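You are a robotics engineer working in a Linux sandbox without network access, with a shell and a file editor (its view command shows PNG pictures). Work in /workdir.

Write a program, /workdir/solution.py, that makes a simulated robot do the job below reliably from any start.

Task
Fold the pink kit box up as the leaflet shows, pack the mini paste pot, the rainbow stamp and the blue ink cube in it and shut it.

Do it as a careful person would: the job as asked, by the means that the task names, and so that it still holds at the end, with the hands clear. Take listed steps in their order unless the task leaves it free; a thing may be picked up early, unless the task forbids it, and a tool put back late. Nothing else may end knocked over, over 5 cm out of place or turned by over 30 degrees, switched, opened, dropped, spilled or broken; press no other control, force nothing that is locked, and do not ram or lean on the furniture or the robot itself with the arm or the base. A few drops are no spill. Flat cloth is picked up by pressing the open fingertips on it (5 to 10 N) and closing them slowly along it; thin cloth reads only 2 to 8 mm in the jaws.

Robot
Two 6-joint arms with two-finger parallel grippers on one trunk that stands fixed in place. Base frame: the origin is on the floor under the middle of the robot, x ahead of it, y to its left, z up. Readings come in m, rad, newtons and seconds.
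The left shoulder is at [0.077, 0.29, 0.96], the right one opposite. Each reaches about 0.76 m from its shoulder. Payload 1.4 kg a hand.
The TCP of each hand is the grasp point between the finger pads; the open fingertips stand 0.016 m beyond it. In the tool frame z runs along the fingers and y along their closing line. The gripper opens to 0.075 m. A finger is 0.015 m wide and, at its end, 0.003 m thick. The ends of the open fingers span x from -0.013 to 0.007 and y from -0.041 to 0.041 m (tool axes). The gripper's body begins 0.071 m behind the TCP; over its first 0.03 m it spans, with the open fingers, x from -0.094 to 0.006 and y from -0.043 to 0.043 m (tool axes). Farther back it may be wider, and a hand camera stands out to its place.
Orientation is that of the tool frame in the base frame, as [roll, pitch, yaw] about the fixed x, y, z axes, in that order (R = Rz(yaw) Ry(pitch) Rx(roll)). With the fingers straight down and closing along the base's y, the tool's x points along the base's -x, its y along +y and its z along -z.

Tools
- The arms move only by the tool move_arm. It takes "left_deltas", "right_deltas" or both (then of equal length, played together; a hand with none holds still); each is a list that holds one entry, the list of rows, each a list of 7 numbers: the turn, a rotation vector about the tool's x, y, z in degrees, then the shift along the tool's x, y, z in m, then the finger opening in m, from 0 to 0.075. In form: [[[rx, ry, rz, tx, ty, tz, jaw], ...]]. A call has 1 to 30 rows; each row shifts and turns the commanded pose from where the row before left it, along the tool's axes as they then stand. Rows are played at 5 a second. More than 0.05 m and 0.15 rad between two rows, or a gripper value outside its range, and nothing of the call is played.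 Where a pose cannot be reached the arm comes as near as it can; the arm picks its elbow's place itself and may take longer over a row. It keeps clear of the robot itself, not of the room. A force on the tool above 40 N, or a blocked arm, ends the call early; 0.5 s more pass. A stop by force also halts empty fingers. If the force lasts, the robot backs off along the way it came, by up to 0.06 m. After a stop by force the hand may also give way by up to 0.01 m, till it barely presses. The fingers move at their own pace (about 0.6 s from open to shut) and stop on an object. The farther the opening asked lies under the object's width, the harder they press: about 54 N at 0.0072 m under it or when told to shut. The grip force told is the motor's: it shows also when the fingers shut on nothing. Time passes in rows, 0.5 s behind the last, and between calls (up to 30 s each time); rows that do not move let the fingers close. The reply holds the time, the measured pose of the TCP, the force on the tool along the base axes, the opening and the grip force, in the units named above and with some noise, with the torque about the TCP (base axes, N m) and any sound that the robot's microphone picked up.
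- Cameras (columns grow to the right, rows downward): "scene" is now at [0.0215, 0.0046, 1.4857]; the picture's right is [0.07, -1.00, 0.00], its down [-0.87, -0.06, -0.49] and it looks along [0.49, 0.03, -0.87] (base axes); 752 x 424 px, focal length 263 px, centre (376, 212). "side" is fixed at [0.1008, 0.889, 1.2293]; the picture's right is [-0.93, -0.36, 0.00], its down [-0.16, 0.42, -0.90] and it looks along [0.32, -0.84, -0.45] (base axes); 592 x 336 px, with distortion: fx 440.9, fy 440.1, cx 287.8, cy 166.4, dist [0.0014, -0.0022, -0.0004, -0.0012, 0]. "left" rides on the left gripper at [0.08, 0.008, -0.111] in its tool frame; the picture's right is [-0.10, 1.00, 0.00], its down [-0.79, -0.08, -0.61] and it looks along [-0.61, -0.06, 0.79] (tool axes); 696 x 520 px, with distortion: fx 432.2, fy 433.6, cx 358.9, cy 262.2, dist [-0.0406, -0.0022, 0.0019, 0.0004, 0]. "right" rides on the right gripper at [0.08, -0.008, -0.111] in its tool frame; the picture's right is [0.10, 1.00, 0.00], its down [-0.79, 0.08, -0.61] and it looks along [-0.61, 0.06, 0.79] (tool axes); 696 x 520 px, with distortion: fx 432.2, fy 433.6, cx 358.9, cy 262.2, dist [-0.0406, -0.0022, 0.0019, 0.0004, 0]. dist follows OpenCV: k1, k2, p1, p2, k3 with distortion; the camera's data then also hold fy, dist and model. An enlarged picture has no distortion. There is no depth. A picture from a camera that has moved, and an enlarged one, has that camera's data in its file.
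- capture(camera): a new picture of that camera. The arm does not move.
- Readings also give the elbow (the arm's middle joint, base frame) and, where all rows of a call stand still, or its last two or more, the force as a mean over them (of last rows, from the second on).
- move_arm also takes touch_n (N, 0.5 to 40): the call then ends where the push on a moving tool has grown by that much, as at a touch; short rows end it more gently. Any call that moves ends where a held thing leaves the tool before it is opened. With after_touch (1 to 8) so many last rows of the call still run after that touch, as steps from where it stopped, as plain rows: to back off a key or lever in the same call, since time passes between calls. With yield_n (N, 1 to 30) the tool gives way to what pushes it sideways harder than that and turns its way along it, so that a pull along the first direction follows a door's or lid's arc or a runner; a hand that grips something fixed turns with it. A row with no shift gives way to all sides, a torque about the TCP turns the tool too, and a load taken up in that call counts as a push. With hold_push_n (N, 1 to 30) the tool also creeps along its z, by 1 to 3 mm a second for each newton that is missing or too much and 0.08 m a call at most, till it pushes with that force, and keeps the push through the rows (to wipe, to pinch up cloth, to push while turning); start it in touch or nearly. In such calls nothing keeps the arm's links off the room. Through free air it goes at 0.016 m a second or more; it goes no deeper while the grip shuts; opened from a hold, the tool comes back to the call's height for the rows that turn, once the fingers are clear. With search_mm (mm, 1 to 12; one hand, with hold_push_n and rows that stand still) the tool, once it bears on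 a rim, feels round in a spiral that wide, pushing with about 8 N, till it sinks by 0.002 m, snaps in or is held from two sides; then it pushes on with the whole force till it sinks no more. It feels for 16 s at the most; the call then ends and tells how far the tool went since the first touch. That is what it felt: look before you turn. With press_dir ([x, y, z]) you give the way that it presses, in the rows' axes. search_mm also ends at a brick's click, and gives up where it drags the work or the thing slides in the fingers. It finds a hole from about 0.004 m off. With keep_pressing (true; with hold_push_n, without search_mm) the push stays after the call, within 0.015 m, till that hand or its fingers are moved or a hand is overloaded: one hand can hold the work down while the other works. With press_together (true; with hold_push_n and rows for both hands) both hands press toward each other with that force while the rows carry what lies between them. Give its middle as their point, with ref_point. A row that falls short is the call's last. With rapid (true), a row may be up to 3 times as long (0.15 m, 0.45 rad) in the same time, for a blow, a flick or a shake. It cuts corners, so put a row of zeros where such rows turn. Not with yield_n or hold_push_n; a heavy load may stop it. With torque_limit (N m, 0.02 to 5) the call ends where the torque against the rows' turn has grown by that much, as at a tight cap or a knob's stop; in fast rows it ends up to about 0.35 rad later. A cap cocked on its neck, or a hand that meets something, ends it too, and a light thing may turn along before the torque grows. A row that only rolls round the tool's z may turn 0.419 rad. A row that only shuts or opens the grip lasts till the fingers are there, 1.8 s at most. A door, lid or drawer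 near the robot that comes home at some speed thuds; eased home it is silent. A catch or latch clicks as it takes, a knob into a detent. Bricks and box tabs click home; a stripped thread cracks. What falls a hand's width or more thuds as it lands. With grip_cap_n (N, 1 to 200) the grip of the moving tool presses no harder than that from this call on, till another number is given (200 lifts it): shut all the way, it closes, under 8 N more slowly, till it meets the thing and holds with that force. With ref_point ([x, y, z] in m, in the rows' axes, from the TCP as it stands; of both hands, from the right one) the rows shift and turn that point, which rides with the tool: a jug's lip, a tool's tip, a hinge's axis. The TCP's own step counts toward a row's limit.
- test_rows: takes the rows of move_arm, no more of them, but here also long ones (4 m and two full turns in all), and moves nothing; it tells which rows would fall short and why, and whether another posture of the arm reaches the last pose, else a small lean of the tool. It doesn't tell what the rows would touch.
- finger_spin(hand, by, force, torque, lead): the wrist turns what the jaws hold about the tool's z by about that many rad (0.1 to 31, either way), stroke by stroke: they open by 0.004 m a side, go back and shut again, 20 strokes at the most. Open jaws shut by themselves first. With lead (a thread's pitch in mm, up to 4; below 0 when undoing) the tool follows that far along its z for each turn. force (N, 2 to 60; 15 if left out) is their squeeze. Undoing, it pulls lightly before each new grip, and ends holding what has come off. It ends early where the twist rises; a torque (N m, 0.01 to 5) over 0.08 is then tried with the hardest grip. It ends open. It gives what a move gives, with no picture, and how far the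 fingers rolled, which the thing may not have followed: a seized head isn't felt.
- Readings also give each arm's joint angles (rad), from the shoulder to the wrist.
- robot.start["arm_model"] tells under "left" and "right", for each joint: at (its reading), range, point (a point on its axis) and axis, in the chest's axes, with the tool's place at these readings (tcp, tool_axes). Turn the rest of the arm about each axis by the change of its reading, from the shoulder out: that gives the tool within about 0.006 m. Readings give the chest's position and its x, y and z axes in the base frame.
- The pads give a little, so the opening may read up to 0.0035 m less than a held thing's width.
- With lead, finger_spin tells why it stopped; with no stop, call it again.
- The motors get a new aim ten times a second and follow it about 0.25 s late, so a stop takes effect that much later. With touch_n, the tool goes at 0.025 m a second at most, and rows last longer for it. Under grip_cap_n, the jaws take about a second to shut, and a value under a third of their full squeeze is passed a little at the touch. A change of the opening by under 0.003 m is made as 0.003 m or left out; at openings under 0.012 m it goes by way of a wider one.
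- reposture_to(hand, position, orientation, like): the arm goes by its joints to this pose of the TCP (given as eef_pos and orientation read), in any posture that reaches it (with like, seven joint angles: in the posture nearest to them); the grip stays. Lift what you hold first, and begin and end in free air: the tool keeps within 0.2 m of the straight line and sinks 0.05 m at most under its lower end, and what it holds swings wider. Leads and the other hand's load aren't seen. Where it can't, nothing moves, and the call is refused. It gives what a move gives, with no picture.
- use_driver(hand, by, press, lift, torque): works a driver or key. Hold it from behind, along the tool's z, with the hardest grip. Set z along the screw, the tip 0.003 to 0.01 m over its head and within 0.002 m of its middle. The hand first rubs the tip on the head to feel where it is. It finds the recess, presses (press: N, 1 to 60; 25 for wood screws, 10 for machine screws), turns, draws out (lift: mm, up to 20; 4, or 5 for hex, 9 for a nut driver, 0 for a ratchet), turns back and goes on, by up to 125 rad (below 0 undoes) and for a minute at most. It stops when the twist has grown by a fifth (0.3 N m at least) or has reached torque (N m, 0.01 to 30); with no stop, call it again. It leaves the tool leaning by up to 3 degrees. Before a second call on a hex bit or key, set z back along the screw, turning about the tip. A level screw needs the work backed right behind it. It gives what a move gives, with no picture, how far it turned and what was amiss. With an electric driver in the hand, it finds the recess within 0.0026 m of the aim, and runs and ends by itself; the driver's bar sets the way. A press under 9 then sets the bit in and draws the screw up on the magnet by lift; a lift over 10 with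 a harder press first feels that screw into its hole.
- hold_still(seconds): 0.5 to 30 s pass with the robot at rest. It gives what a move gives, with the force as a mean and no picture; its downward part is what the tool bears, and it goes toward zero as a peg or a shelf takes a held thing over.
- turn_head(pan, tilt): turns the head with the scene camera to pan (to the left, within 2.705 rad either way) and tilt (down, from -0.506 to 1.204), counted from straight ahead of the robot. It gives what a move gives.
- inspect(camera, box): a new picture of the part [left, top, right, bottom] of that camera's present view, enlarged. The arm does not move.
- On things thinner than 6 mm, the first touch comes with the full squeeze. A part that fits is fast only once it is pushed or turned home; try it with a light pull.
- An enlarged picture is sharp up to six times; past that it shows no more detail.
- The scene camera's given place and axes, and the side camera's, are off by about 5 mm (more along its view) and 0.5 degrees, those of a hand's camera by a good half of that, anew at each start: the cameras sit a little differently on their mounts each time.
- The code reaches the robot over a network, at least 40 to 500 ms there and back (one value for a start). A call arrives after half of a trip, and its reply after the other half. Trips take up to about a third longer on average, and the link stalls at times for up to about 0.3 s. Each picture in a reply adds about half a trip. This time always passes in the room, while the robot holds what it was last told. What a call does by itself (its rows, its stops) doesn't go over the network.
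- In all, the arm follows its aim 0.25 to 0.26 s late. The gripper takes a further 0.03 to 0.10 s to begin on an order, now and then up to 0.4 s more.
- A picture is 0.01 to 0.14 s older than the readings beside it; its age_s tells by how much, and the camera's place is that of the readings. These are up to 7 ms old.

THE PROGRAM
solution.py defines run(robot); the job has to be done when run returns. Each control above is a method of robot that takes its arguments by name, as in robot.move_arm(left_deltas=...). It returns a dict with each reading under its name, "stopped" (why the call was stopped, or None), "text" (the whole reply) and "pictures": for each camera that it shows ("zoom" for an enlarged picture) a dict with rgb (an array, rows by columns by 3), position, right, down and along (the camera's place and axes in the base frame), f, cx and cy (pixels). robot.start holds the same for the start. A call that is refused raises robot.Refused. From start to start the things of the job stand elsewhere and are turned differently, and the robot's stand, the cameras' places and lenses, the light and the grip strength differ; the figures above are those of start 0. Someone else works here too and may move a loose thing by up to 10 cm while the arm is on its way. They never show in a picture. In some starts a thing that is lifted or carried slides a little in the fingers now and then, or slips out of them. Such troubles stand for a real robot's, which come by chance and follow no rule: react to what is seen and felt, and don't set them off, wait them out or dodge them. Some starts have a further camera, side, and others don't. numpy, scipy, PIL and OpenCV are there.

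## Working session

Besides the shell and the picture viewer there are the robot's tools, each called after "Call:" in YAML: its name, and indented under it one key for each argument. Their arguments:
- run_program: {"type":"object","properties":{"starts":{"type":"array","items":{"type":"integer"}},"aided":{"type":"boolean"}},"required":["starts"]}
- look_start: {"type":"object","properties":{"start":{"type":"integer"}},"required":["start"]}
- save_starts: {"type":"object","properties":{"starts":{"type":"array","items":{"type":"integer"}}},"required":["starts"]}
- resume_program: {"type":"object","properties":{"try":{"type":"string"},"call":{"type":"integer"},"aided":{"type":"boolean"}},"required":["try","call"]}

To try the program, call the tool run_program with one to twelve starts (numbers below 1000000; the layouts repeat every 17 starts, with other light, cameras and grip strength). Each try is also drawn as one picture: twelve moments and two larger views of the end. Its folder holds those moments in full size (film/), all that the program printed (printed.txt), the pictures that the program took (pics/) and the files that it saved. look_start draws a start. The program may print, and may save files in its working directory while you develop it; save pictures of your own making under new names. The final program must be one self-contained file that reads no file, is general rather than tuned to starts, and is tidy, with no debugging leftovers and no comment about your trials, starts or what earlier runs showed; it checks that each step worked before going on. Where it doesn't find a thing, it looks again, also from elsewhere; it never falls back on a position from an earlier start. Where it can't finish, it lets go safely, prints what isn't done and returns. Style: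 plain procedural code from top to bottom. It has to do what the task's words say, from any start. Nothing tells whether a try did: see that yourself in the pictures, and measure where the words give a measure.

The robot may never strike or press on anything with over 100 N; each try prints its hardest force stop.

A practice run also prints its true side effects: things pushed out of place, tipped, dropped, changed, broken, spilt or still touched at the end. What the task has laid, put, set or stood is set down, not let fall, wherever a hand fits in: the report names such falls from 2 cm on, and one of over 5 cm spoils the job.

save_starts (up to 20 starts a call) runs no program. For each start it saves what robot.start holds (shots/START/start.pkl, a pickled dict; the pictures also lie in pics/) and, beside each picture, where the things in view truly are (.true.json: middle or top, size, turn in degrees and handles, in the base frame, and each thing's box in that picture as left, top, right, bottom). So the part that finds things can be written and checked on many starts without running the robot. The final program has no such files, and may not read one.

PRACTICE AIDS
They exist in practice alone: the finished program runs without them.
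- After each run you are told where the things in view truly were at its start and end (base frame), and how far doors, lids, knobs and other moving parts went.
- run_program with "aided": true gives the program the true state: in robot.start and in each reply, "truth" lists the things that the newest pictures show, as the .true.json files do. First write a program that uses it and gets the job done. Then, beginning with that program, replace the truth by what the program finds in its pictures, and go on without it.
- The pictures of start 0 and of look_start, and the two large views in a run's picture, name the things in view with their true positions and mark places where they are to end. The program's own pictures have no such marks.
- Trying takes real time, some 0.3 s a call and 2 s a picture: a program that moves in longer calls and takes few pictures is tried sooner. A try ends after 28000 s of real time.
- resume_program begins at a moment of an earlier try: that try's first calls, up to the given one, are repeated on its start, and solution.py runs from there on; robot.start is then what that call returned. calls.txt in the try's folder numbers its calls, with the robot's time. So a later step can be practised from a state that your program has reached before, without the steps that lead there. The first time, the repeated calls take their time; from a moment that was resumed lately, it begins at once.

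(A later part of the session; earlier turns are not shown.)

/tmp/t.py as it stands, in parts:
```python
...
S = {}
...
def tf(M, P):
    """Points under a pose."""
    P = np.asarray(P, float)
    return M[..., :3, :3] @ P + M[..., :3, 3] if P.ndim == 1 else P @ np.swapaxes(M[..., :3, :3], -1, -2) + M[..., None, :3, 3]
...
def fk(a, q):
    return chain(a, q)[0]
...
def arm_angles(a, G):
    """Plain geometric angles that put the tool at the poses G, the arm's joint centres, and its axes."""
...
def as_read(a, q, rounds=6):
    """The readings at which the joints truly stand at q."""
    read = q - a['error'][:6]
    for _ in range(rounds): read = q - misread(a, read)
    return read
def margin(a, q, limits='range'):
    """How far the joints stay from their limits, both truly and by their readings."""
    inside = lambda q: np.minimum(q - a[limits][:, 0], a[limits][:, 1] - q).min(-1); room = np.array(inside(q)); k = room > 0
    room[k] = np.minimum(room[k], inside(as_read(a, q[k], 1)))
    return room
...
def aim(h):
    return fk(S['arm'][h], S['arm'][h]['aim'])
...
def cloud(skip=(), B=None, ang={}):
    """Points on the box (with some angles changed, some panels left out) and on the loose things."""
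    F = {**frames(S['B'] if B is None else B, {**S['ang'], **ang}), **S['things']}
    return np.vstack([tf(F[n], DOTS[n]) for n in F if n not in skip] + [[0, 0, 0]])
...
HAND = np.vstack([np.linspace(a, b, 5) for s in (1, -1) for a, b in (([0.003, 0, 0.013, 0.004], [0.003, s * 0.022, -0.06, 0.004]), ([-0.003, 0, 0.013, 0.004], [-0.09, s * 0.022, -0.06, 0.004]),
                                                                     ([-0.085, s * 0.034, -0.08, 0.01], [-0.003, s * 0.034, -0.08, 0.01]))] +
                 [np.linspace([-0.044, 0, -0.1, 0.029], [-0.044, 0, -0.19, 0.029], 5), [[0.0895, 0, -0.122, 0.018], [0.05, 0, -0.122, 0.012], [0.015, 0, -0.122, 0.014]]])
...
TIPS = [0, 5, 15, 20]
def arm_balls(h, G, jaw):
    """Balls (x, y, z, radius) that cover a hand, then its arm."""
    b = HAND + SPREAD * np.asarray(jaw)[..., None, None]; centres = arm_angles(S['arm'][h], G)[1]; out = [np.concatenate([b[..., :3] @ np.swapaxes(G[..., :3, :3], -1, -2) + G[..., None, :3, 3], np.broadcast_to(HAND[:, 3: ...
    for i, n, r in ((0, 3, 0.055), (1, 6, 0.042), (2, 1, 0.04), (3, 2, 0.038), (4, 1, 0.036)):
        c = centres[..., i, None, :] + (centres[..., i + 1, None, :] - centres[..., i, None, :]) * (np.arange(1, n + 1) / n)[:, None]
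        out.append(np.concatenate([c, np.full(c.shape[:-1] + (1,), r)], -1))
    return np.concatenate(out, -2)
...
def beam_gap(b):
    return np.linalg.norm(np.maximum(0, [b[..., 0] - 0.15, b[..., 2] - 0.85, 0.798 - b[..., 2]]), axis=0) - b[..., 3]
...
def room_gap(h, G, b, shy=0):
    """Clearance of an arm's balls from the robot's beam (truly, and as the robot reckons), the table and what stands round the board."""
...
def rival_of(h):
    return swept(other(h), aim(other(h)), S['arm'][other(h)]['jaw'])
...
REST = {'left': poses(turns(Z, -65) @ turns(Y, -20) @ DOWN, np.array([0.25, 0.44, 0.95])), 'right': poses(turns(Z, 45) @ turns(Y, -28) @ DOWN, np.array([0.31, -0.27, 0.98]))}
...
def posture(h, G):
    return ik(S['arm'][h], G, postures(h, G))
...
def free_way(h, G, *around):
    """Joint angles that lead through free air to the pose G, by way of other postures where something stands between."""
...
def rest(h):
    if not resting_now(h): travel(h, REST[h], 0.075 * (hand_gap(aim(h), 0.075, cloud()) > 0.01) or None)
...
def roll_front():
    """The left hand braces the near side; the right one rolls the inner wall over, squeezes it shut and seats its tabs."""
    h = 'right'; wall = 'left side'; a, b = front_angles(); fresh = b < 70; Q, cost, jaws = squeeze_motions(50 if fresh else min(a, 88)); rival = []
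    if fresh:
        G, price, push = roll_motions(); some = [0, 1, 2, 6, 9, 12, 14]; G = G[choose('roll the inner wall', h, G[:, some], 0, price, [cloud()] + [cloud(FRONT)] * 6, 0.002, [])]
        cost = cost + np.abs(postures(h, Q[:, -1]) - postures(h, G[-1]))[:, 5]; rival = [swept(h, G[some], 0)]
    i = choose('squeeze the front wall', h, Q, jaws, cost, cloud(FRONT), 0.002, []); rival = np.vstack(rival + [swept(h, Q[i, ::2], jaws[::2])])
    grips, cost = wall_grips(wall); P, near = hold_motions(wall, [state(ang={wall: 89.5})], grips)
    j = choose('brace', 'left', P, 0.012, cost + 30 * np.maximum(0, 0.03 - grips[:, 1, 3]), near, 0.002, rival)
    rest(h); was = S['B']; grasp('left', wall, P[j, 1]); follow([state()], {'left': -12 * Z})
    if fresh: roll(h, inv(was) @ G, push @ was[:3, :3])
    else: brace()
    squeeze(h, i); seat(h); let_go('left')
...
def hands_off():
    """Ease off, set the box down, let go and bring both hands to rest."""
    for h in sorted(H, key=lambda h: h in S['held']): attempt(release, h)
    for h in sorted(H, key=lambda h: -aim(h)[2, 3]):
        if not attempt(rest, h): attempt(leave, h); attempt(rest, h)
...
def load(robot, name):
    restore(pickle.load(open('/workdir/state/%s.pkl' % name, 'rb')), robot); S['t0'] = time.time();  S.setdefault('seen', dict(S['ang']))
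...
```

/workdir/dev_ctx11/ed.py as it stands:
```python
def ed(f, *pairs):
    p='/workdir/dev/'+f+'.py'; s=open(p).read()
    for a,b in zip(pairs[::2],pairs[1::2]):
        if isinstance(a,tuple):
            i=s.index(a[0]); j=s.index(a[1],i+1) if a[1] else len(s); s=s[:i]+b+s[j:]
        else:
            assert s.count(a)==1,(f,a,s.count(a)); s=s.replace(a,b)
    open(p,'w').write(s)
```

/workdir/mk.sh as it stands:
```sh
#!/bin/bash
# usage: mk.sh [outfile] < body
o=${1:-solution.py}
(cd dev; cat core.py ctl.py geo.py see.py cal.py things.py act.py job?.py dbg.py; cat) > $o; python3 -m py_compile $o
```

```bash
cd /workdir; cat dev/geo.py; tail -12 runs/061_start41/calls.txt | cut -c1-300
```

```text
# ---- the box: panels in the flat blank's frame (x across, y toward the lid) ------
CARD = 0.0015
SIDES = ['right side', 'left side']
FRONT = ['front wall', 'wall top', 'inner wall', 'left front ear', 'right front ear']
def both(half):
    return half + [(-x, y) for x, y in half[::-1]]
PANELS = {'floor': (None, (0, 0), (0, 1), both([(.081, -.0845), (.081, .0845)])),
          'front wall': ('floor', (0, -.0845), (0, -1), both([(.082, -.1366), (.082, -.0845)])),
          'wall top': ('front wall', (0, -.1366), (0, -1), both([(.079, -.1413), (.079, -.1366)])),
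          'inner wall': ('wall top', (0, -.1413), (0, -1), both([(.076, -.1918), (.0788, -.1413)])),
          'back wall': ('floor', (0, .0845), (0, 1), both([(.082, .0845), (.082, .1369)])),
          'lid': ('back wall', (0, .1369), (0, 1), both([(.0775, .1369), (.0775, .299)])),
          'flap': ('lid', (0, .299), (0, 1), both([(.073, .299), (.0615, .3422)]))}
for s, w in ((-1, 'left '), (1, 'right ')):
    for name, parent, at, out, shape in (
            ('side', 'floor', (.081, 0), (s, 0), [(.081, -.0826), (.1332, -.0826), (.1332, .0826), (.081, .0826)]),
            ('front ear', w + 'side', (.1075, -.0822), (0, -1), [(.0832, -.1418), (.1215, -.1418), (.1318, -.1218), (.1318, -.0822), (.0832, -.0822)]),
            ('back ear', w + 'side', (.1075, .0822), (0, 1), [(.0832, .0822), (.1318, .0822), (.1318, .119), (.1215, .139), (.0832, .139)]),
            ('lid wing', 'lid', (.0775, .218), (s, 0), [(.0775, .141), (.087, .1432), (.0955, .149), (.1045, .161), (.1222, .19), (.1222, .2758), (.0775, .2932)])):
        PANELS[w + name] = (parent, (s * at[0], at[1]), out, [(s * x, y) for x, y in shape][::s])
def fold(name, deg):
    """The turn of a panel about its crease, in its parent's flat frame."""
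    at = np.r_[PANELS[name][1], CARD / 2]
    return poses(turns(np.cross(np.r_[PANELS[name][2], 0], Z), deg), at, at)
def frames(B, ang):
    F = {'floor': B}
    for name, panel in list(PANELS.items())[1:]:
        F[name] = F[panel[0]] @ fold(name, ang[name])
    return F
def crease(name):
    """A point on a panel's crease, the way out from it and the way along it, in the flat frame."""
    out = np.r_[PANELS[name][2], 0]
    return np.r_[PANELS[name][1], CARD / 2], out, np.cross(out, Z)
def state(B=None, ang={}):
    """The box's pose and angles, with some changes."""
    return (S['B'] if B is None else B), {**S['ang'], **ang}
def panel_path(name, states):
    return np.array([frames(B, ang)[name] for B, ang in states])
def panel(name):
    return S['things'][name] if name in SIZES else frames(S['B'], S['ang'])[name]
def level(M, at=(0, 0, 0)):
    """A pose turned upright about its own point `at`."""
    return poses(turns(Z, np.degrees(np.arctan2(M[1, 0], M[0, 0]))), tf(M, at), at)
def lying():
    """The box's pose once it is set straight down on the board."""
    return moved(level(S['B']), (S['board'] - S['B'])[2, 3] * Z)
def lifted():
    return (np.array(apart(S['B'], lying())) > [0.002, 2]).any()
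def samples(shape):
    c = np.array(shape); pts = [a + (b - a) * t for a, b in zip(c, np.roll(c, 1, 0)) for t in np.arange(0, 1, 0.009 / np.linalg.norm(b - a))]
    pts += [(x, y) for x in np.arange(c[:, 0].min() + 0.01, c[:, 0].max(), 0.013) for y in np.arange(c[:, 1].min() + 0.01, c[:, 1].max(), 0.013)
            if cv2.pointPolygonTest(np.float32(c), (x, y), True) > 0.004]
    return np.c_[pts, np.full(len(pts), CARD / 2)]
DOTS = {name: samples(panel[3]) for name, panel in PANELS.items()}
POT, STAMP, CUBE = 'mini paste pot', 'rainbow stamp', 'blue ink cube'
SIZES = {POT: (0.04, 0.04, 0.028), STAMP: (0.045, 0.035, 0.022), CUBE: (0.035, 0.035, 0.02)}
def rim(name):
    """The outline of a thing's foot."""
    return (turns(Z, np.arange(0, 360, 22.5)) @ X)[:, :2] * 0.02 if name == POT else np.array(both([(0.5, -0.5), (0.5, 0.5)])) * SIZES[name][:2]
DOTS.update({name: np.vstack([samples(rim(name)) + z * size[2] * Z for z in (0.4, 1)]) for name, size in SIZES.items()})
BOARD = np.array([0.16, 0.4])
def on_board(P):
    """How far the points lie inside the board's rim."""
    return (BOARD - np.abs(tf(inv(S['board']), P)[..., :2])).min(-1)
def cloud(skip=(), B=None, ang={}):
    """Points on the box (with some angles changed, some panels left out) and on the loose things."""
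    F = {**frames(S['B'] if B is None else B, {**S['ang'], **ang}), **S['things']}
    return np.vstack([tf(F[n], DOTS[n]) for n in F if n not in skip] + [[0, 0, 0]])
# ---- clearance ---------------------------------------------------------------------
def hand_distance(P, jaw):
    """Distance (never too great) from points in the tool's frame to the gripper."""
    x, y, z = P[..., 0], np.abs(P[..., 1]), P[..., 2]; v = y - jaw / 2
    back = np.minimum(-0.729 * (x + 0.004) + 0.684 * (z - 0.016), -0.353 * (x + 0.05) + 0.936 * (z + 0.033))
    wide = np.linalg.norm(np.maximum(0, [x - 0.006, np.maximum(z - 0.016, -0.071 - z), np.maximum(-v, 0.94 * (v - np.interp(z, [-0.057, -0.013, 0.016], [0.022, 0.006, 0.003])))]), axis=0)
    finger = np.maximum(wide, np.maximum(back, -0.095 - x))
    plate = np.linalg.norm(np.maximum(0, [np.abs(x + 0.044) - 0.05, y - 0.045, np.abs(z + 0.079) - 0.009]), axis=0)
    motor = np.linalg.norm([x + 0.044, y, np.maximum(0, np.abs(z + 0.145) - 0.04)], axis=0) - 0.031
    camera = np.linalg.norm([np.maximum(0, np.abs(x - 0.03) - 0.06), y, z + 0.122], axis=0) - np.interp(x, [0.05, 0.08], [0.016, 0.024])
    return np.minimum(np.minimum(finger, plate), np.minimum(motor, camera))
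def hand_gap(G, jaw, P):
    return hand_distance((P - G[..., None, :3, 3]) @ G[..., :3, :3], jaw).min(-1)
HAND = np.vstack([np.linspace(a, b, 5) for s in (1, -1) for a, b in (([0.003, 0, 0.013, 0.004], [0.003, s * 0.022, -0.06, 0.004]), ([-0.003, 0, 0.013, 0.004], [-0.09, s * 0.022, -0.06, 0.004]),
                                                                     ([-0.085, s * 0.034, -0.08, 0.01], [-0.003, s * 0.034, -0.08, 0.01]))] +
                 [np.linspace([-0.044, 0, -0.1, 0.029], [-0.044, 0, -0.19, 0.029], 5), [[0.0895, 0, -0.122, 0.018], [0.05, 0, -0.122, 0.012], [0.015, 0, -0.122, 0.014]]])
SPREAD = np.outer(np.repeat([0.5, 0, -0.5, 0], [10, 5, 10, 13]), [0, 1, 0, 0])
TIPS = [0, 5, 15, 20]
def arm_balls(h, G, jaw):
    """Balls (x, y, z, radius) that cover a hand, then its arm."""
    b = HAND + SPREAD * np.asarray(jaw)[..., None, None]; centres = arm_angles(S['arm'][h], G)[1]; out = [np.concatenate([b[..., :3] @ np.swapaxes(G[..., :3, :3], -1, -2) + G[..., None, :3, 3], np.broadcast_to(HAND[:, 3:], G.shape[:-2] + (len(HAND), 1))], -1)]
    for i, n, r in ((0, 3, 0.055), (1, 6, 0.042), (2, 1, 0.04), (3, 2, 0.038), (4, 1, 0.036)):
        c = centres[..., i, None, :] + (centres[..., i + 1, None, :] - centres[..., i, None, :]) * (np.arange(1, n + 1) / n)[:, None]
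        out.append(np.concatenate([c, np.full(c.shape[:-1] + (1,), r)], -1))
    return np.concatenate(out, -2)
def swept(h, G, jaw):
    return arm_balls(h, G, jaw).reshape(-1, 4)
def beam_gap(b):
    return np.linalg.norm(np.maximum(0, [b[..., 0] - 0.15, b[..., 2] - 0.85, 0.798 - b[..., 2]]), axis=0) - b[..., 3]
def may_push(h, G, force):
    """Whether the robot will take the commands that make a hand push so from the poses G."""
    a = S['arm'][h]; q = postures(h, G); M, P, A = chain(a, q); sent = as_read(a, q + np.cross(A, tf(M, TIP)[..., None, :] - P) @ force / STIFF, 1)
    return beam_gap(arm_balls(h, fk(a, sent), 0.02)).min(-1) > 0.018
def room_gap(h, G, b, shy=0):
    """Clearance of an arm's balls from the robot's beam (truly, and as the robot reckons), the table and what stands round the board."""
    r = b[..., 3]; u, v, z = np.moveaxis(tf(inv(S['board']), b[..., :3]), -1, 0)
    off = ((fk(S['arm'][h], as_read(S['arm'][h], postures(h, G), 1)) - G) @ [0, 0, -0.07, 1])[..., None, :]
    beam = np.minimum(beam_gap(b) - 0.004, beam_gap(b + off) - 0.015 - shy)
    leaflet = np.maximum(np.maximum(0.2 + 0.35 * z - u, z - 0.27), np.maximum(v - 0.32, -0.38 - v)) - r
    tins = np.maximum(np.maximum(0.42 - np.abs(v), z - 0.04), 0.02 - u) - r
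    table = np.where(np.isin(np.arange(r.shape[-1]), TIPS), 1, z - r + 0.004)
    return np.minimum.reduce([beam, leaflet, tins, table, v + 0.6 - r]).min(-1)
def rival_of(h):
    return swept(other(h), aim(other(h)), S['arm'][other(h)]['jaw'])
def gaps(G, balls, jaw, near, rival):
    """Clearance of each pose of a motion from the points `near` (one set, or one for each pose) and from the other arm."""
    sets = near if isinstance(near, list) else [near] * len(G); out = []
    for g, b, P, jaw in zip(G, balls, sets, np.broadcast_to(jaw, len(G))):
        close = P[np.linalg.norm(P - tf(g, [-0.02, 0, -0.08]), axis=1) < 0.17]
        out.append((min(hand_gap(g, jaw, close) if len(close) else 1, (cdist(b[-10:, :3], P[::3]) - b[-10:, 3:]).min()),
                    (cdist(b[:, :3], rival[:, :3]) - b[:, 3:] - rival[:, 3]).min() if len(rival) else 1))
    return np.array(out)
def best(h, G, jaw, cost=0, near=None, need=0.004, rival=None, tries=150):
    """Index and score of the best of the motions G (candidates by poses); the score is infinite if none will do."""
    def ease(G):
        q = postures(h, G); free = margin(S['arm'][h], q, 'safe').min(1)
        return np.where((free > 0.07) & (np.abs(np.diff(q, axis=1)).max((1, 2), initial=0) < 2), 6 * np.maximum(0, 0.35 - free), np.inf)
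    if len(G) == 0: return 0, np.inf
    score = cost + piecemeal(ease, G) + 0.8 * S['again'] * np.random.default_rng(S['again']).random(len(G)); ok = np.flatnonzero(np.isfinite(score))
    ok = ok[np.argsort(score[ok])[:1500]]; balls = arm_balls(h, G[ok], jaw); fixed = room_gap(h, G[ok], balls).min(1)
    score = score[ok] + 40 * np.maximum(0, 0.015 - fixed) + np.where(fixed < 0.003, np.inf, 0)
    near = cloud() if near is None else near; found = (0, np.inf)
    if rival is None: rival = rival_of(h)
    for n, i in enumerate(np.argsort(score)):
        if score[i] >= found[1] or (n > tries and found[1] < np.inf): break
        clear, away = gaps(G[ok[i]], balls[i], jaw, near, rival).min(0)
        total = score[i] + 100 * max(0, need + 0.008 - clear) + 40 * max(0, 0.05 - away)
        if clear >= need and away > 0.022 and total < found[1]: found = (ok[i], total)
    return found
def choose(what, h, G, *args, **kw):
    i, score = best(h, G, *args, **kw)
    if score == np.inf: raise Trouble('the %s hand finds no way to %s' % (h, what))
    note(what, h, '%.2f' % score)
    return i
def stances(most, step=12):
    """Rotations of a tool that leans up to `most` degrees from straight down, any way round; and their lean."""
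    a, b, roll = grid(np.arange(-5, 6) * step, np.arange(-5, 6) * step, np.arange(0, 360, 30)); lean = np.hypot(a, b); k = lean <= most
    return Rv(np.radians(np.c_[a, b, 0 * a][k])) @ turns(Z, roll[k]) @ DOWN, lean[k]
20 59.8 s move_arm
21 61.9 s move_arm
22 62.2 s capture
23 67.0 s move_arm
24 67.4 s capture
25 71.7 s move_arm
26 72.1 s capture
27 77.4 s move_arm
28 77.7 s capture
29 83.8 s move_arm
30 84.9 s move_arm
31 86.0 s move_arm
```

```bash
cd /workdir; cat dev/dbg.py; ls data/h7_* state/h7_* 2>/dev/null; ls runs/061_start41/
```

```text
import sys, time, pickle, copy, traceback; sys.path.insert(0, "/workdir/dev")
np.set_printoptions(precision=4, suppress=True, linewidth=200)
short = lambda n: ''.join(w[0] for w in n.split()) if n != 'flap' else 'flap'
def note(*a):
    if S.get('verbose', 1): print(*[round(float(x), 3) if isinstance(x, (float, np.floating)) else x for x in a])
def logcall(control, reply):
    S['calls'] = S.get('calls', 0) + 1
    if control in ('capture', 'inspect'):
        S.setdefault('pics', []).append(dict(next(iter(reply['pictures'].values())))); S.setdefault('truths', []).extend(reply.get('truth') or [])
    for l in reply['text'].split('\n'):
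        if 'heard' in l: print('HEARD', S['calls'], l)
    if reply['stopped']: print('STOP', S['calls'], reply['stopped'])
def from_truth(t):
    t = {a['name'].replace('pink kit box ', '').replace('lid flap', 'flap'): a for a in t}; ang = {n: t[n]['now'] for n in PANELS if n in t and 'now' in t[n]}; out = {}
    if 'pink kit box' in t:
        b = t['pink kit box']; B0 = poses(turns(Z, b['yaw']), np.array(b['centre']) - 0.001 * Z); flat = b['tilt'] == 0 and b['centre'][2] < 0.7395
        if flat: B0[2, 3] = 0.738
        ns = [n for n in PANELS if n in t and 'pivot' in t[n]]; mk = lambda x: B0 @ nudge(x * [1 - flat, 1 - flat, 1, 1, 1, 1 - flat])
        def res(x):
            F = frames(mk(x), {**S['ang'], **ang}); out = list(tf(mk(x), [0, 0, CARD / 2]) - b['centre'])
            for n in ns:
                d = tf(inv(F[PANELS[n][0]]), t[n]['pivot']) - np.r_[PANELS[n][1], CARD / 2]; c = np.cross(np.r_[PANELS[n][2], 0], Z)
                out += list(d - c * (d @ c) * ('ear' in n or 'wing' in n))
            return np.r_[out, x * 1e-3]
        out['B'] = mk(least_squares(res, np.zeros(6)).x)
    if 'black project board' in t: b = t['black project board']; out['board'] = poses(turns(Z, b['yaw'] + 90), np.r_[b['centre'][:2], 0.738])
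    for n in SIZES:
        if n in t: out[n] = poses(turns(Z, t[n]['yaw']), np.array(t[n]['centre']) - SIZES[n][2] / 2 * Z)
    return ang, {k: S.get('gauge', np.eye(4)) @ M for k, M in out.items()}
def errors(ang, M, prior, seen=SIZES):
    out = []; bad = []; tot = lambda A, n: A[n] + A.get('wall top', S['ang']['wall top']) * (n == 'inner wall')
    if 'B' in M:
        D = inv(M['B']) @ S['B']; d, r = apart(M['B'], S['B']); p = apart(M['B'], prior['B']); out.append('B %.0f/%.1f>%.0f/%.1f' % (1e3 * p[0], p[1], 1e3 * d, r))
        if d > 0.004 or r > 3: bad.append('B'); out.append('%s%s' % ((D[:3, 3] * 1e3).round().astype(int).tolist(), np.degrees(rv(D)).round().astype(int).tolist()))
    for n in ang:
        e = abs(tot(S['ang'], n) - tot(ang, n))
        if n != 'wall top' and e > 3: out.append('%s %.0f>%.0f(%.0f)' % (short(n), tot(prior['ang'], n), tot(S['ang'], n), tot(ang, n))); bad += [n] * bool(e > 7)
    for n in SIZES:
        if n in M:
            c = [0, 0, SIZES[n][2] / 2]; d = np.linalg.norm(tf(S['things'][n], c) - tf(M[n], c)) if n in S['things'] else 1
            if d > 0.004: out.append('%s %.0f%s' % (n.split()[-1], 1e3 * d, '' if n in seen else '?')); bad += [n] * bool(d > 0.008 and n in seen)
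    return ' '.join(out), bad
def snapshot():
    s = {k: v for k, v in S.items() if k not in ('robot', 'pics', 'truths', 'scene', 'r')}; s['r'] = {k: v for k, v in S['r'].items() if k not in ('pictures', 'truth')}
    if 'scene' in S: s['scene'] = {**S['scene'], 'rgb': S['scene']['rgb'].shape}
    return copy.deepcopy(s)
def restore(s, robot=None):
    S.clear(); S.update(copy.deepcopy(s), robot=robot); S.setdefault('again', 0); S['scene']['rgb'] = np.zeros(S['scene']['rgb'], np.uint8)
real_look = look
def look(*hands):
    if S.get('fake'): return list(SIZES)
    prior = snapshot(); S['pics'] = []; S['truths'] = []; seen = real_look(*hands); who = [t.name for t in traceback.extract_stack()][-4:-1]
    ang, M = from_truth(S['truths'])
    if 'gauge' not in S and 'B' in M: M = {k: S['B'] @ inv(M['B']) @ v for k, v in M.items()}
    text, bad = errors(ang, M, prior, seen); print('LOOK', S['calls'], ''.join(h[0] for h in hands), 'H' * len(S['held']), text, 'BAD' * bool(bad))
    if S.get('dump'):
        for p in S['pics']: p['png'] = cv2.imencode('.png', p.pop('rgb'))[1]
        pickle.dump(dict(pics=S['pics'], prior=prior, ang=ang, M=M, hands=hands, who=who), open('/workdir/data/%s_%04d.pkl' % (S['dump'], S['calls']), 'wb'))
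    if S.get('crutch'):
        for n in bad:
            if n == 'B': S['B'] = M[n]
            elif n in SIZES: S['things'][n] = M[n]
            else: S['ang'].update({k: ang[k] for k in ([n, 'wall top'] if n == 'inner wall' else [n]) if k in ang})
    return seen
def mark(what):
    if S.get('fake') or S.get('marked') == S['calls']: return
    S['marked'] = S['calls']; S['step'] = what; print('OK', what, S['calls'], ' '.join('%s=%.0f' % (short(n), a) for n, a in S['ang'].items() if abs(a) > 2), '%.0fs' % (time.time() - S.get('t0', 0)))
    pickle.dump(snapshot(), open('/workdir/state/%s_%d.pkl' % (S.get('dump'), S['calls']), 'wb'))
def load(robot, name):
    restore(pickle.load(open('/workdir/state/%s.pkl' % name, 'rb')), robot); S['t0'] = time.time();  S.setdefault('seen', dict(S['ang']))
def resume(robot, name, tag, **kw):
    load(robot, name); s = name.split('_')[0].lstrip('abcdefghijklmnopqrstuvwxyz'); S.update(dump=tag + s, **kw); sys.stdout = open('/workdir/data/log_%s%s.txt' % (tag, s), 'w', buffering=1)
def angles(*cameras):
    S['truths'] = []
    for c in cameras or ['scene']: call('capture', camera=c)
    ang, M = from_truth(S['truths']); S['pics'] = []; d, r = apart(M['B'], S['B']) if 'B' in M else (0, 0)
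    return ' '.join('%s=%.0f' % (short(n), a) for n, a in ang.items() if abs(a) > 2 and short(n) in S.get('show', short(n)).split()) + ' B %.0f/%.0f' % (1e3 * d, r)
def rep(h, tag=''):
    if not S.get('fake'): print(' ', tag, S['calls'], *(miss(h) * 1e3).round(0).astype(int), 'g%.1f' % (1e3 * gap(h)), angles() if tag in S.get('reps', []) else '')
def which(robot):
    import shots
    p = np.array([a for a in robot.start['truth'] if a['name'] == 'pink kit box'][0]['centre'])
    return int(np.argmin([np.linalg.norm(p - shots.truth(s)['pink kit box']['centre']) for s in range(17)]))
class Fake:
    def __init__(self, s):
        import shots; self.start = shots.start(s)
def fake(s):
    global send, settle, dwell, check_grip, anchor
    import shots
    def send(cmds, **kw):
        for h, c in cmds.items():
            a = S['arm'][h]; a['cmd'], a['jaw'] = c[-1]; a['q'] = a['aim']; S['r'][h + '_finger_gap'] = max(0.002, a['jaw'])
        S['rows'] = S.get('rows', 0) + len(c)
    settle = check_grip = anchor = lambda *a, **k: None; dwell = lambda s: S.update(heard='click')
    if isinstance(s, str): load(None, s)
    else:
        S.clear(); setup(Fake(s)); S['ang'] = dict(FLAT); M = from_truth(shots.truth(s).values())[1]; S.update(B=M['B'], board=M['board'], missing=set())
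        S['things'] = {n: resting(*tf(inv(S['board']), M[n][:3, 3])[:2, None], np.degrees(rv(inv(S['board']) @ M[n])[2:]))[0] for n in SIZES}
    S['fake'] = 1
def rest_of(what=None):
    names = [s[0] for s in steps()]; return steps()[names.index(S['step']) + 1 if what is None else [what in n for n in names].index(True):]
def guard(f, *a):
    try: f(*a)
    except Trouble as e: print('TROUBLE', e, [t.name for t in traceback.extract_tb(e.__traceback__)][1:]); mark('trouble')
    except Exception: traceback.print_exc(file=sys.stdout)
def begin(robot, tag, **kw):
    setup(robot); s = which(robot); sys.stdout = open('/workdir/data/log_%s%d.txt' % (tag, s), 'w', buffering=1); S.update(calls=0, dump='%s%d' % (tag, s), t0=time.time(), **kw)
    find_blank(); calibrate(); S['truths'] = []; scene_view(cloud()[:-1]); M = from_truth(robot.start['truth'] + S['truths'])[1]; S['gauge'] = S['B'] @ inv(M['B']); D = inv(S['gauge'] @ M['board']) @ S['board']
    print('gauge', (1e3 * (S['B'] - M['B'])[:3, 3]).round(1), 'board', (1e3 * D[:3, 3]).round(1), np.degrees(rv(D)[2]).round(2), *[np.degrees(a['error'][:6]).round(1) for a in S['arm'].values()]); mark('calibrated')
state/h7_31.pkl
calls.txt
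film
film.png
pics
printed.txt
solution.py
```

```bash
cd /workdir; cat > /tmp/b.txt <<'E'
load(None,'h7_31')
a=S['arm']['left']
print(S['r']['text'][:900])
print('err', np.degrees(a['error'][:9]).round(1), a['error'][9:].round(4))
for nm,q in (('aim',a['aim']),('read',a['read']),('sent',a['sent']),('rest',posture('left',REST['left'])),('restread',as_read(a,posture('left',REST['left'])))):
    G=fk(a,q); b=arm_balls('left',G,0.075)
    print(nm, q.round(3), G[:3,3], 'beam',beam_gap(b).min().round(4), beam_gap(b).argmin(), 'margin', margin(a,q))
    print('   centres', arm_angles(a,G)[1].round(3).tolist())
print(a['range'])
G=fk(a,a['read']);print(tf(G,[[0.09,0,-0.122],[-0.09,0.04,-0.08],[-0.09,-0.04,-0.08]]))
E
./mk.sh /tmp/t.py < /tmp/b.txt; OMP_NUM_THREADS=1 python3 /tmp/t.py
```

```text
time_s: 86.0
left_eef_pos: [0.2215, 0.281, 0.9138]
left_orientation: [-2.91, 0.253, -2.679]
left_force: [-0.6, -0.3, -1.0]
left_moment: [0.04, -0.04, 0.01]
left_finger_gap: 0.075
left_finger_force: 0.0
left_joint angles: [-0.11, -0.588, 0.0, 2.508, 0.906, 1.438, 0.342]
left_elbow: [-0.066, 0.2859, 1.18]
left hand out of reach, approached as far as the arm can: row 1 (row 1: the arm would meet the robot's body; short by 0.005 m and 0.07 rad)
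right_eef_pos: [0.3102, -0.2707, 0.9824]
right_orientation: [-3.131, 0.506, -2.349]
right_force: [0.3, 0.3, 1.5]
right_moment: [0.03, 0.0, -0.02]
right_finger_gap: 0.075
right_finger_force: 0.1
right_joint angles: [0.002, -0.309, 0.0, 2.096, 0.974, 1.227, -0.719]
right_elbow: [-0.0001, -0.3001, 1.2111]
left joints allow a turn about the tool's z of: [0.0, -1.396]
chest position: [0.0001, 0.0, 0.96]
chest axes: [[1.0, 0.0, 0.0], [0.0, 1.0, 0.0], [0.0, 
err [-0.5 -0.3  0.9 -1.9 -0.6 -0.  -0.  -0.8  0.2] [-0.0046 -0.0078  0.0012 -0.0036 -0.002  -0.0035  0.0028  0.0012 -0.0059]
aim [-0.075 -0.639  2.537  0.894  1.444  0.39 ] [0.2193 0.2743 0.9136] beam 0.0665 0 margin 0.5178286111714683
   centres [[0.08, 0.302, 0.96], [-0.077, 0.29, 1.172], [0.174, 0.309, 1.15], [0.221, 0.312, 1.167], [0.246, 0.314, 1.097], [0.199, 0.311, 1.08]]
read [-0.109 -0.589  2.51   0.905  1.439  0.345] [0.2215 0.281  0.9138] beam 0.0685 0 margin 0.544455999482806
   centres [[0.08, 0.302, 0.96], [-0.066, 0.286, 1.18], [0.184, 0.314, 1.152], [0.231, 0.319, 1.167], [0.254, 0.321, 1.097], [0.206, 0.316, 1.081]]
sent [-0.109 -0.589  2.51   0.905  1.439  0.345] [0.2215 0.281  0.9138] beam 0.0685 0 margin 0.544455999482806
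   centres [[0.08, 0.302, 0.96], [-0.066, 0.286, 1.18], [0.184, 0.314, 1.152], [0.231, 0.319, 1.167], [0.254, 0.321, 1.097], [0.206, 0.316, 1.081]]
rest [-0.699 -0.092  2.014  1.314  1.234 -1.85 ] [0.25 0.44 0.95] beam 0.1054 15 margin 0.1964069987864494
   centres [[0.075, 0.313, 0.96], [0.057, 0.297, 1.223], [0.249, 0.458, 1.195], [0.287, 0.49, 1.19], [0.282, 0.486, 1.116], [0.243, 0.454, 1.121]]
restread [-0.691 -0.043  1.971  1.341  1.254 -1.853] [0.2528 0.4441 0.9496] beam 0.1074 15 margin 0.16771395380044707
   centres [[0.076, 0.313, 0.96], [0.067, 0.306, 1.224], [0.26, 0.465, 1.194], [0.298, 0.497, 1.188], [0.291, 0.491, 1.114], [0.253, 0.459, 1.121]]
[[-2.5831  3.0194]
 [-1.5359  2.0595]
 [ 0.0349  3.0543]
 [-1.5359  1.5359]
 [ 0.0349  3.1067]
 [-2.0595  2.0595]]
[[0.1044 0.2539 1.0062]
 [0.2585 0.3635 1.0028]
 [0.2892 0.2918 1.0206]]
```

View /workdir/runs/061_start41/film.png

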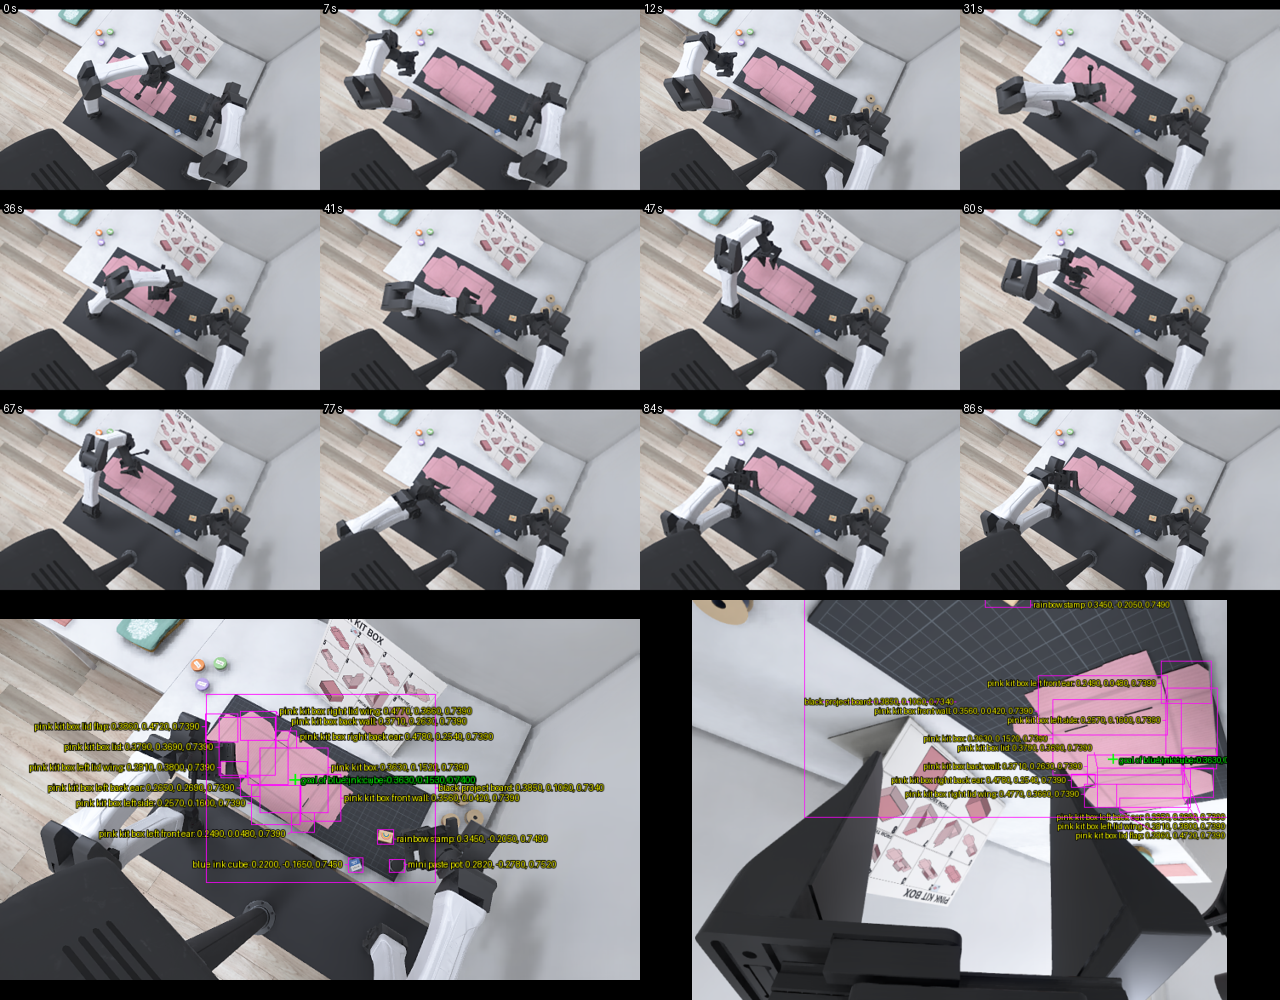

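```bash
cd /workdir; rm -rf dev_ctx12; cp -r dev dev_ctx12; cd dev; python3 - <<'E'
from ed import ed
ed('geo.py', "    table = np.where(np.isin(np.arange(r.shape[-1]), TIPS), 1, z - r + 0.004)\n    return np.minimum.reduce([beam, leaflet, tins, table, v + 0.6 - r]).min(-1)",
"""    table = np.where(np.isin(np.arange(r.shape[-1]), TIPS), 1, z - r + 0.004)
    shoulder = np.hypot(np.linalg.norm(b[..., :2] - S['arm'][h]['point'][0, :2], axis=-1), np.maximum(0, b[..., 2] - 1.02)) - r - 0.058 - shy
    return np.minimum(np.minimum.reduce([beam, leaflet, tins, table, v + 0.6 - r]).min(-1), shoulder[..., :len(HAND)].min(-1))""",
"from the robot's beam (truly, and as the robot reckons), the table", "from the robot's beam (truly, and as the robot reckons), its shoulder, the table")
ed('job5.py', "            rest(h); was = S['B']", "            hands_off(); was = S['B']")
E
cd ..; cat dev/all.txt; cat > /tmp/b.txt <<'E'
load(None,'h7_31')
a=S['arm']['left']; G=aim('left')[None]
print(room_gap('left',G,arm_balls('left',G,0.075)))
print(np.round(free_way('left',REST['left'],0.075,cloud(),rival_of('left'),0),2))
E
./mk.sh /tmp/t.py < /tmp/b.txt; OMP_NUM_THREADS=1 python3 /tmp/t.py
```

```text
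def mark(w): print('+',end='')
for s in eval(sys.argv[1]):
    fake(s); S['verbose']=len(sys.argv)>2; t=time.time(); print('--',s,end=' '); S['tries']=2
    try: rest('left'); rest('right'); do_job(steps())
    except Trouble as e: print('TROUBLE',e)
    print('%.0fs'%(time.time()-t), S['rows'])
[0.0533]
[[-0.7  -0.09  2.01  1.31  1.23 -1.85]]Traceback (most recent call last):
  File "<stdin>", line 2, in <module>
  File "/workdir/dev/ed.py", line 2, in ed
    p='/workdir/dev/'+f+'.py'; s=open(p).read()
                                 ~~~~^^^
FileNotFoundError: [Errno 2] No such file or directory: '/workdir/dev/geo.py.py'
```

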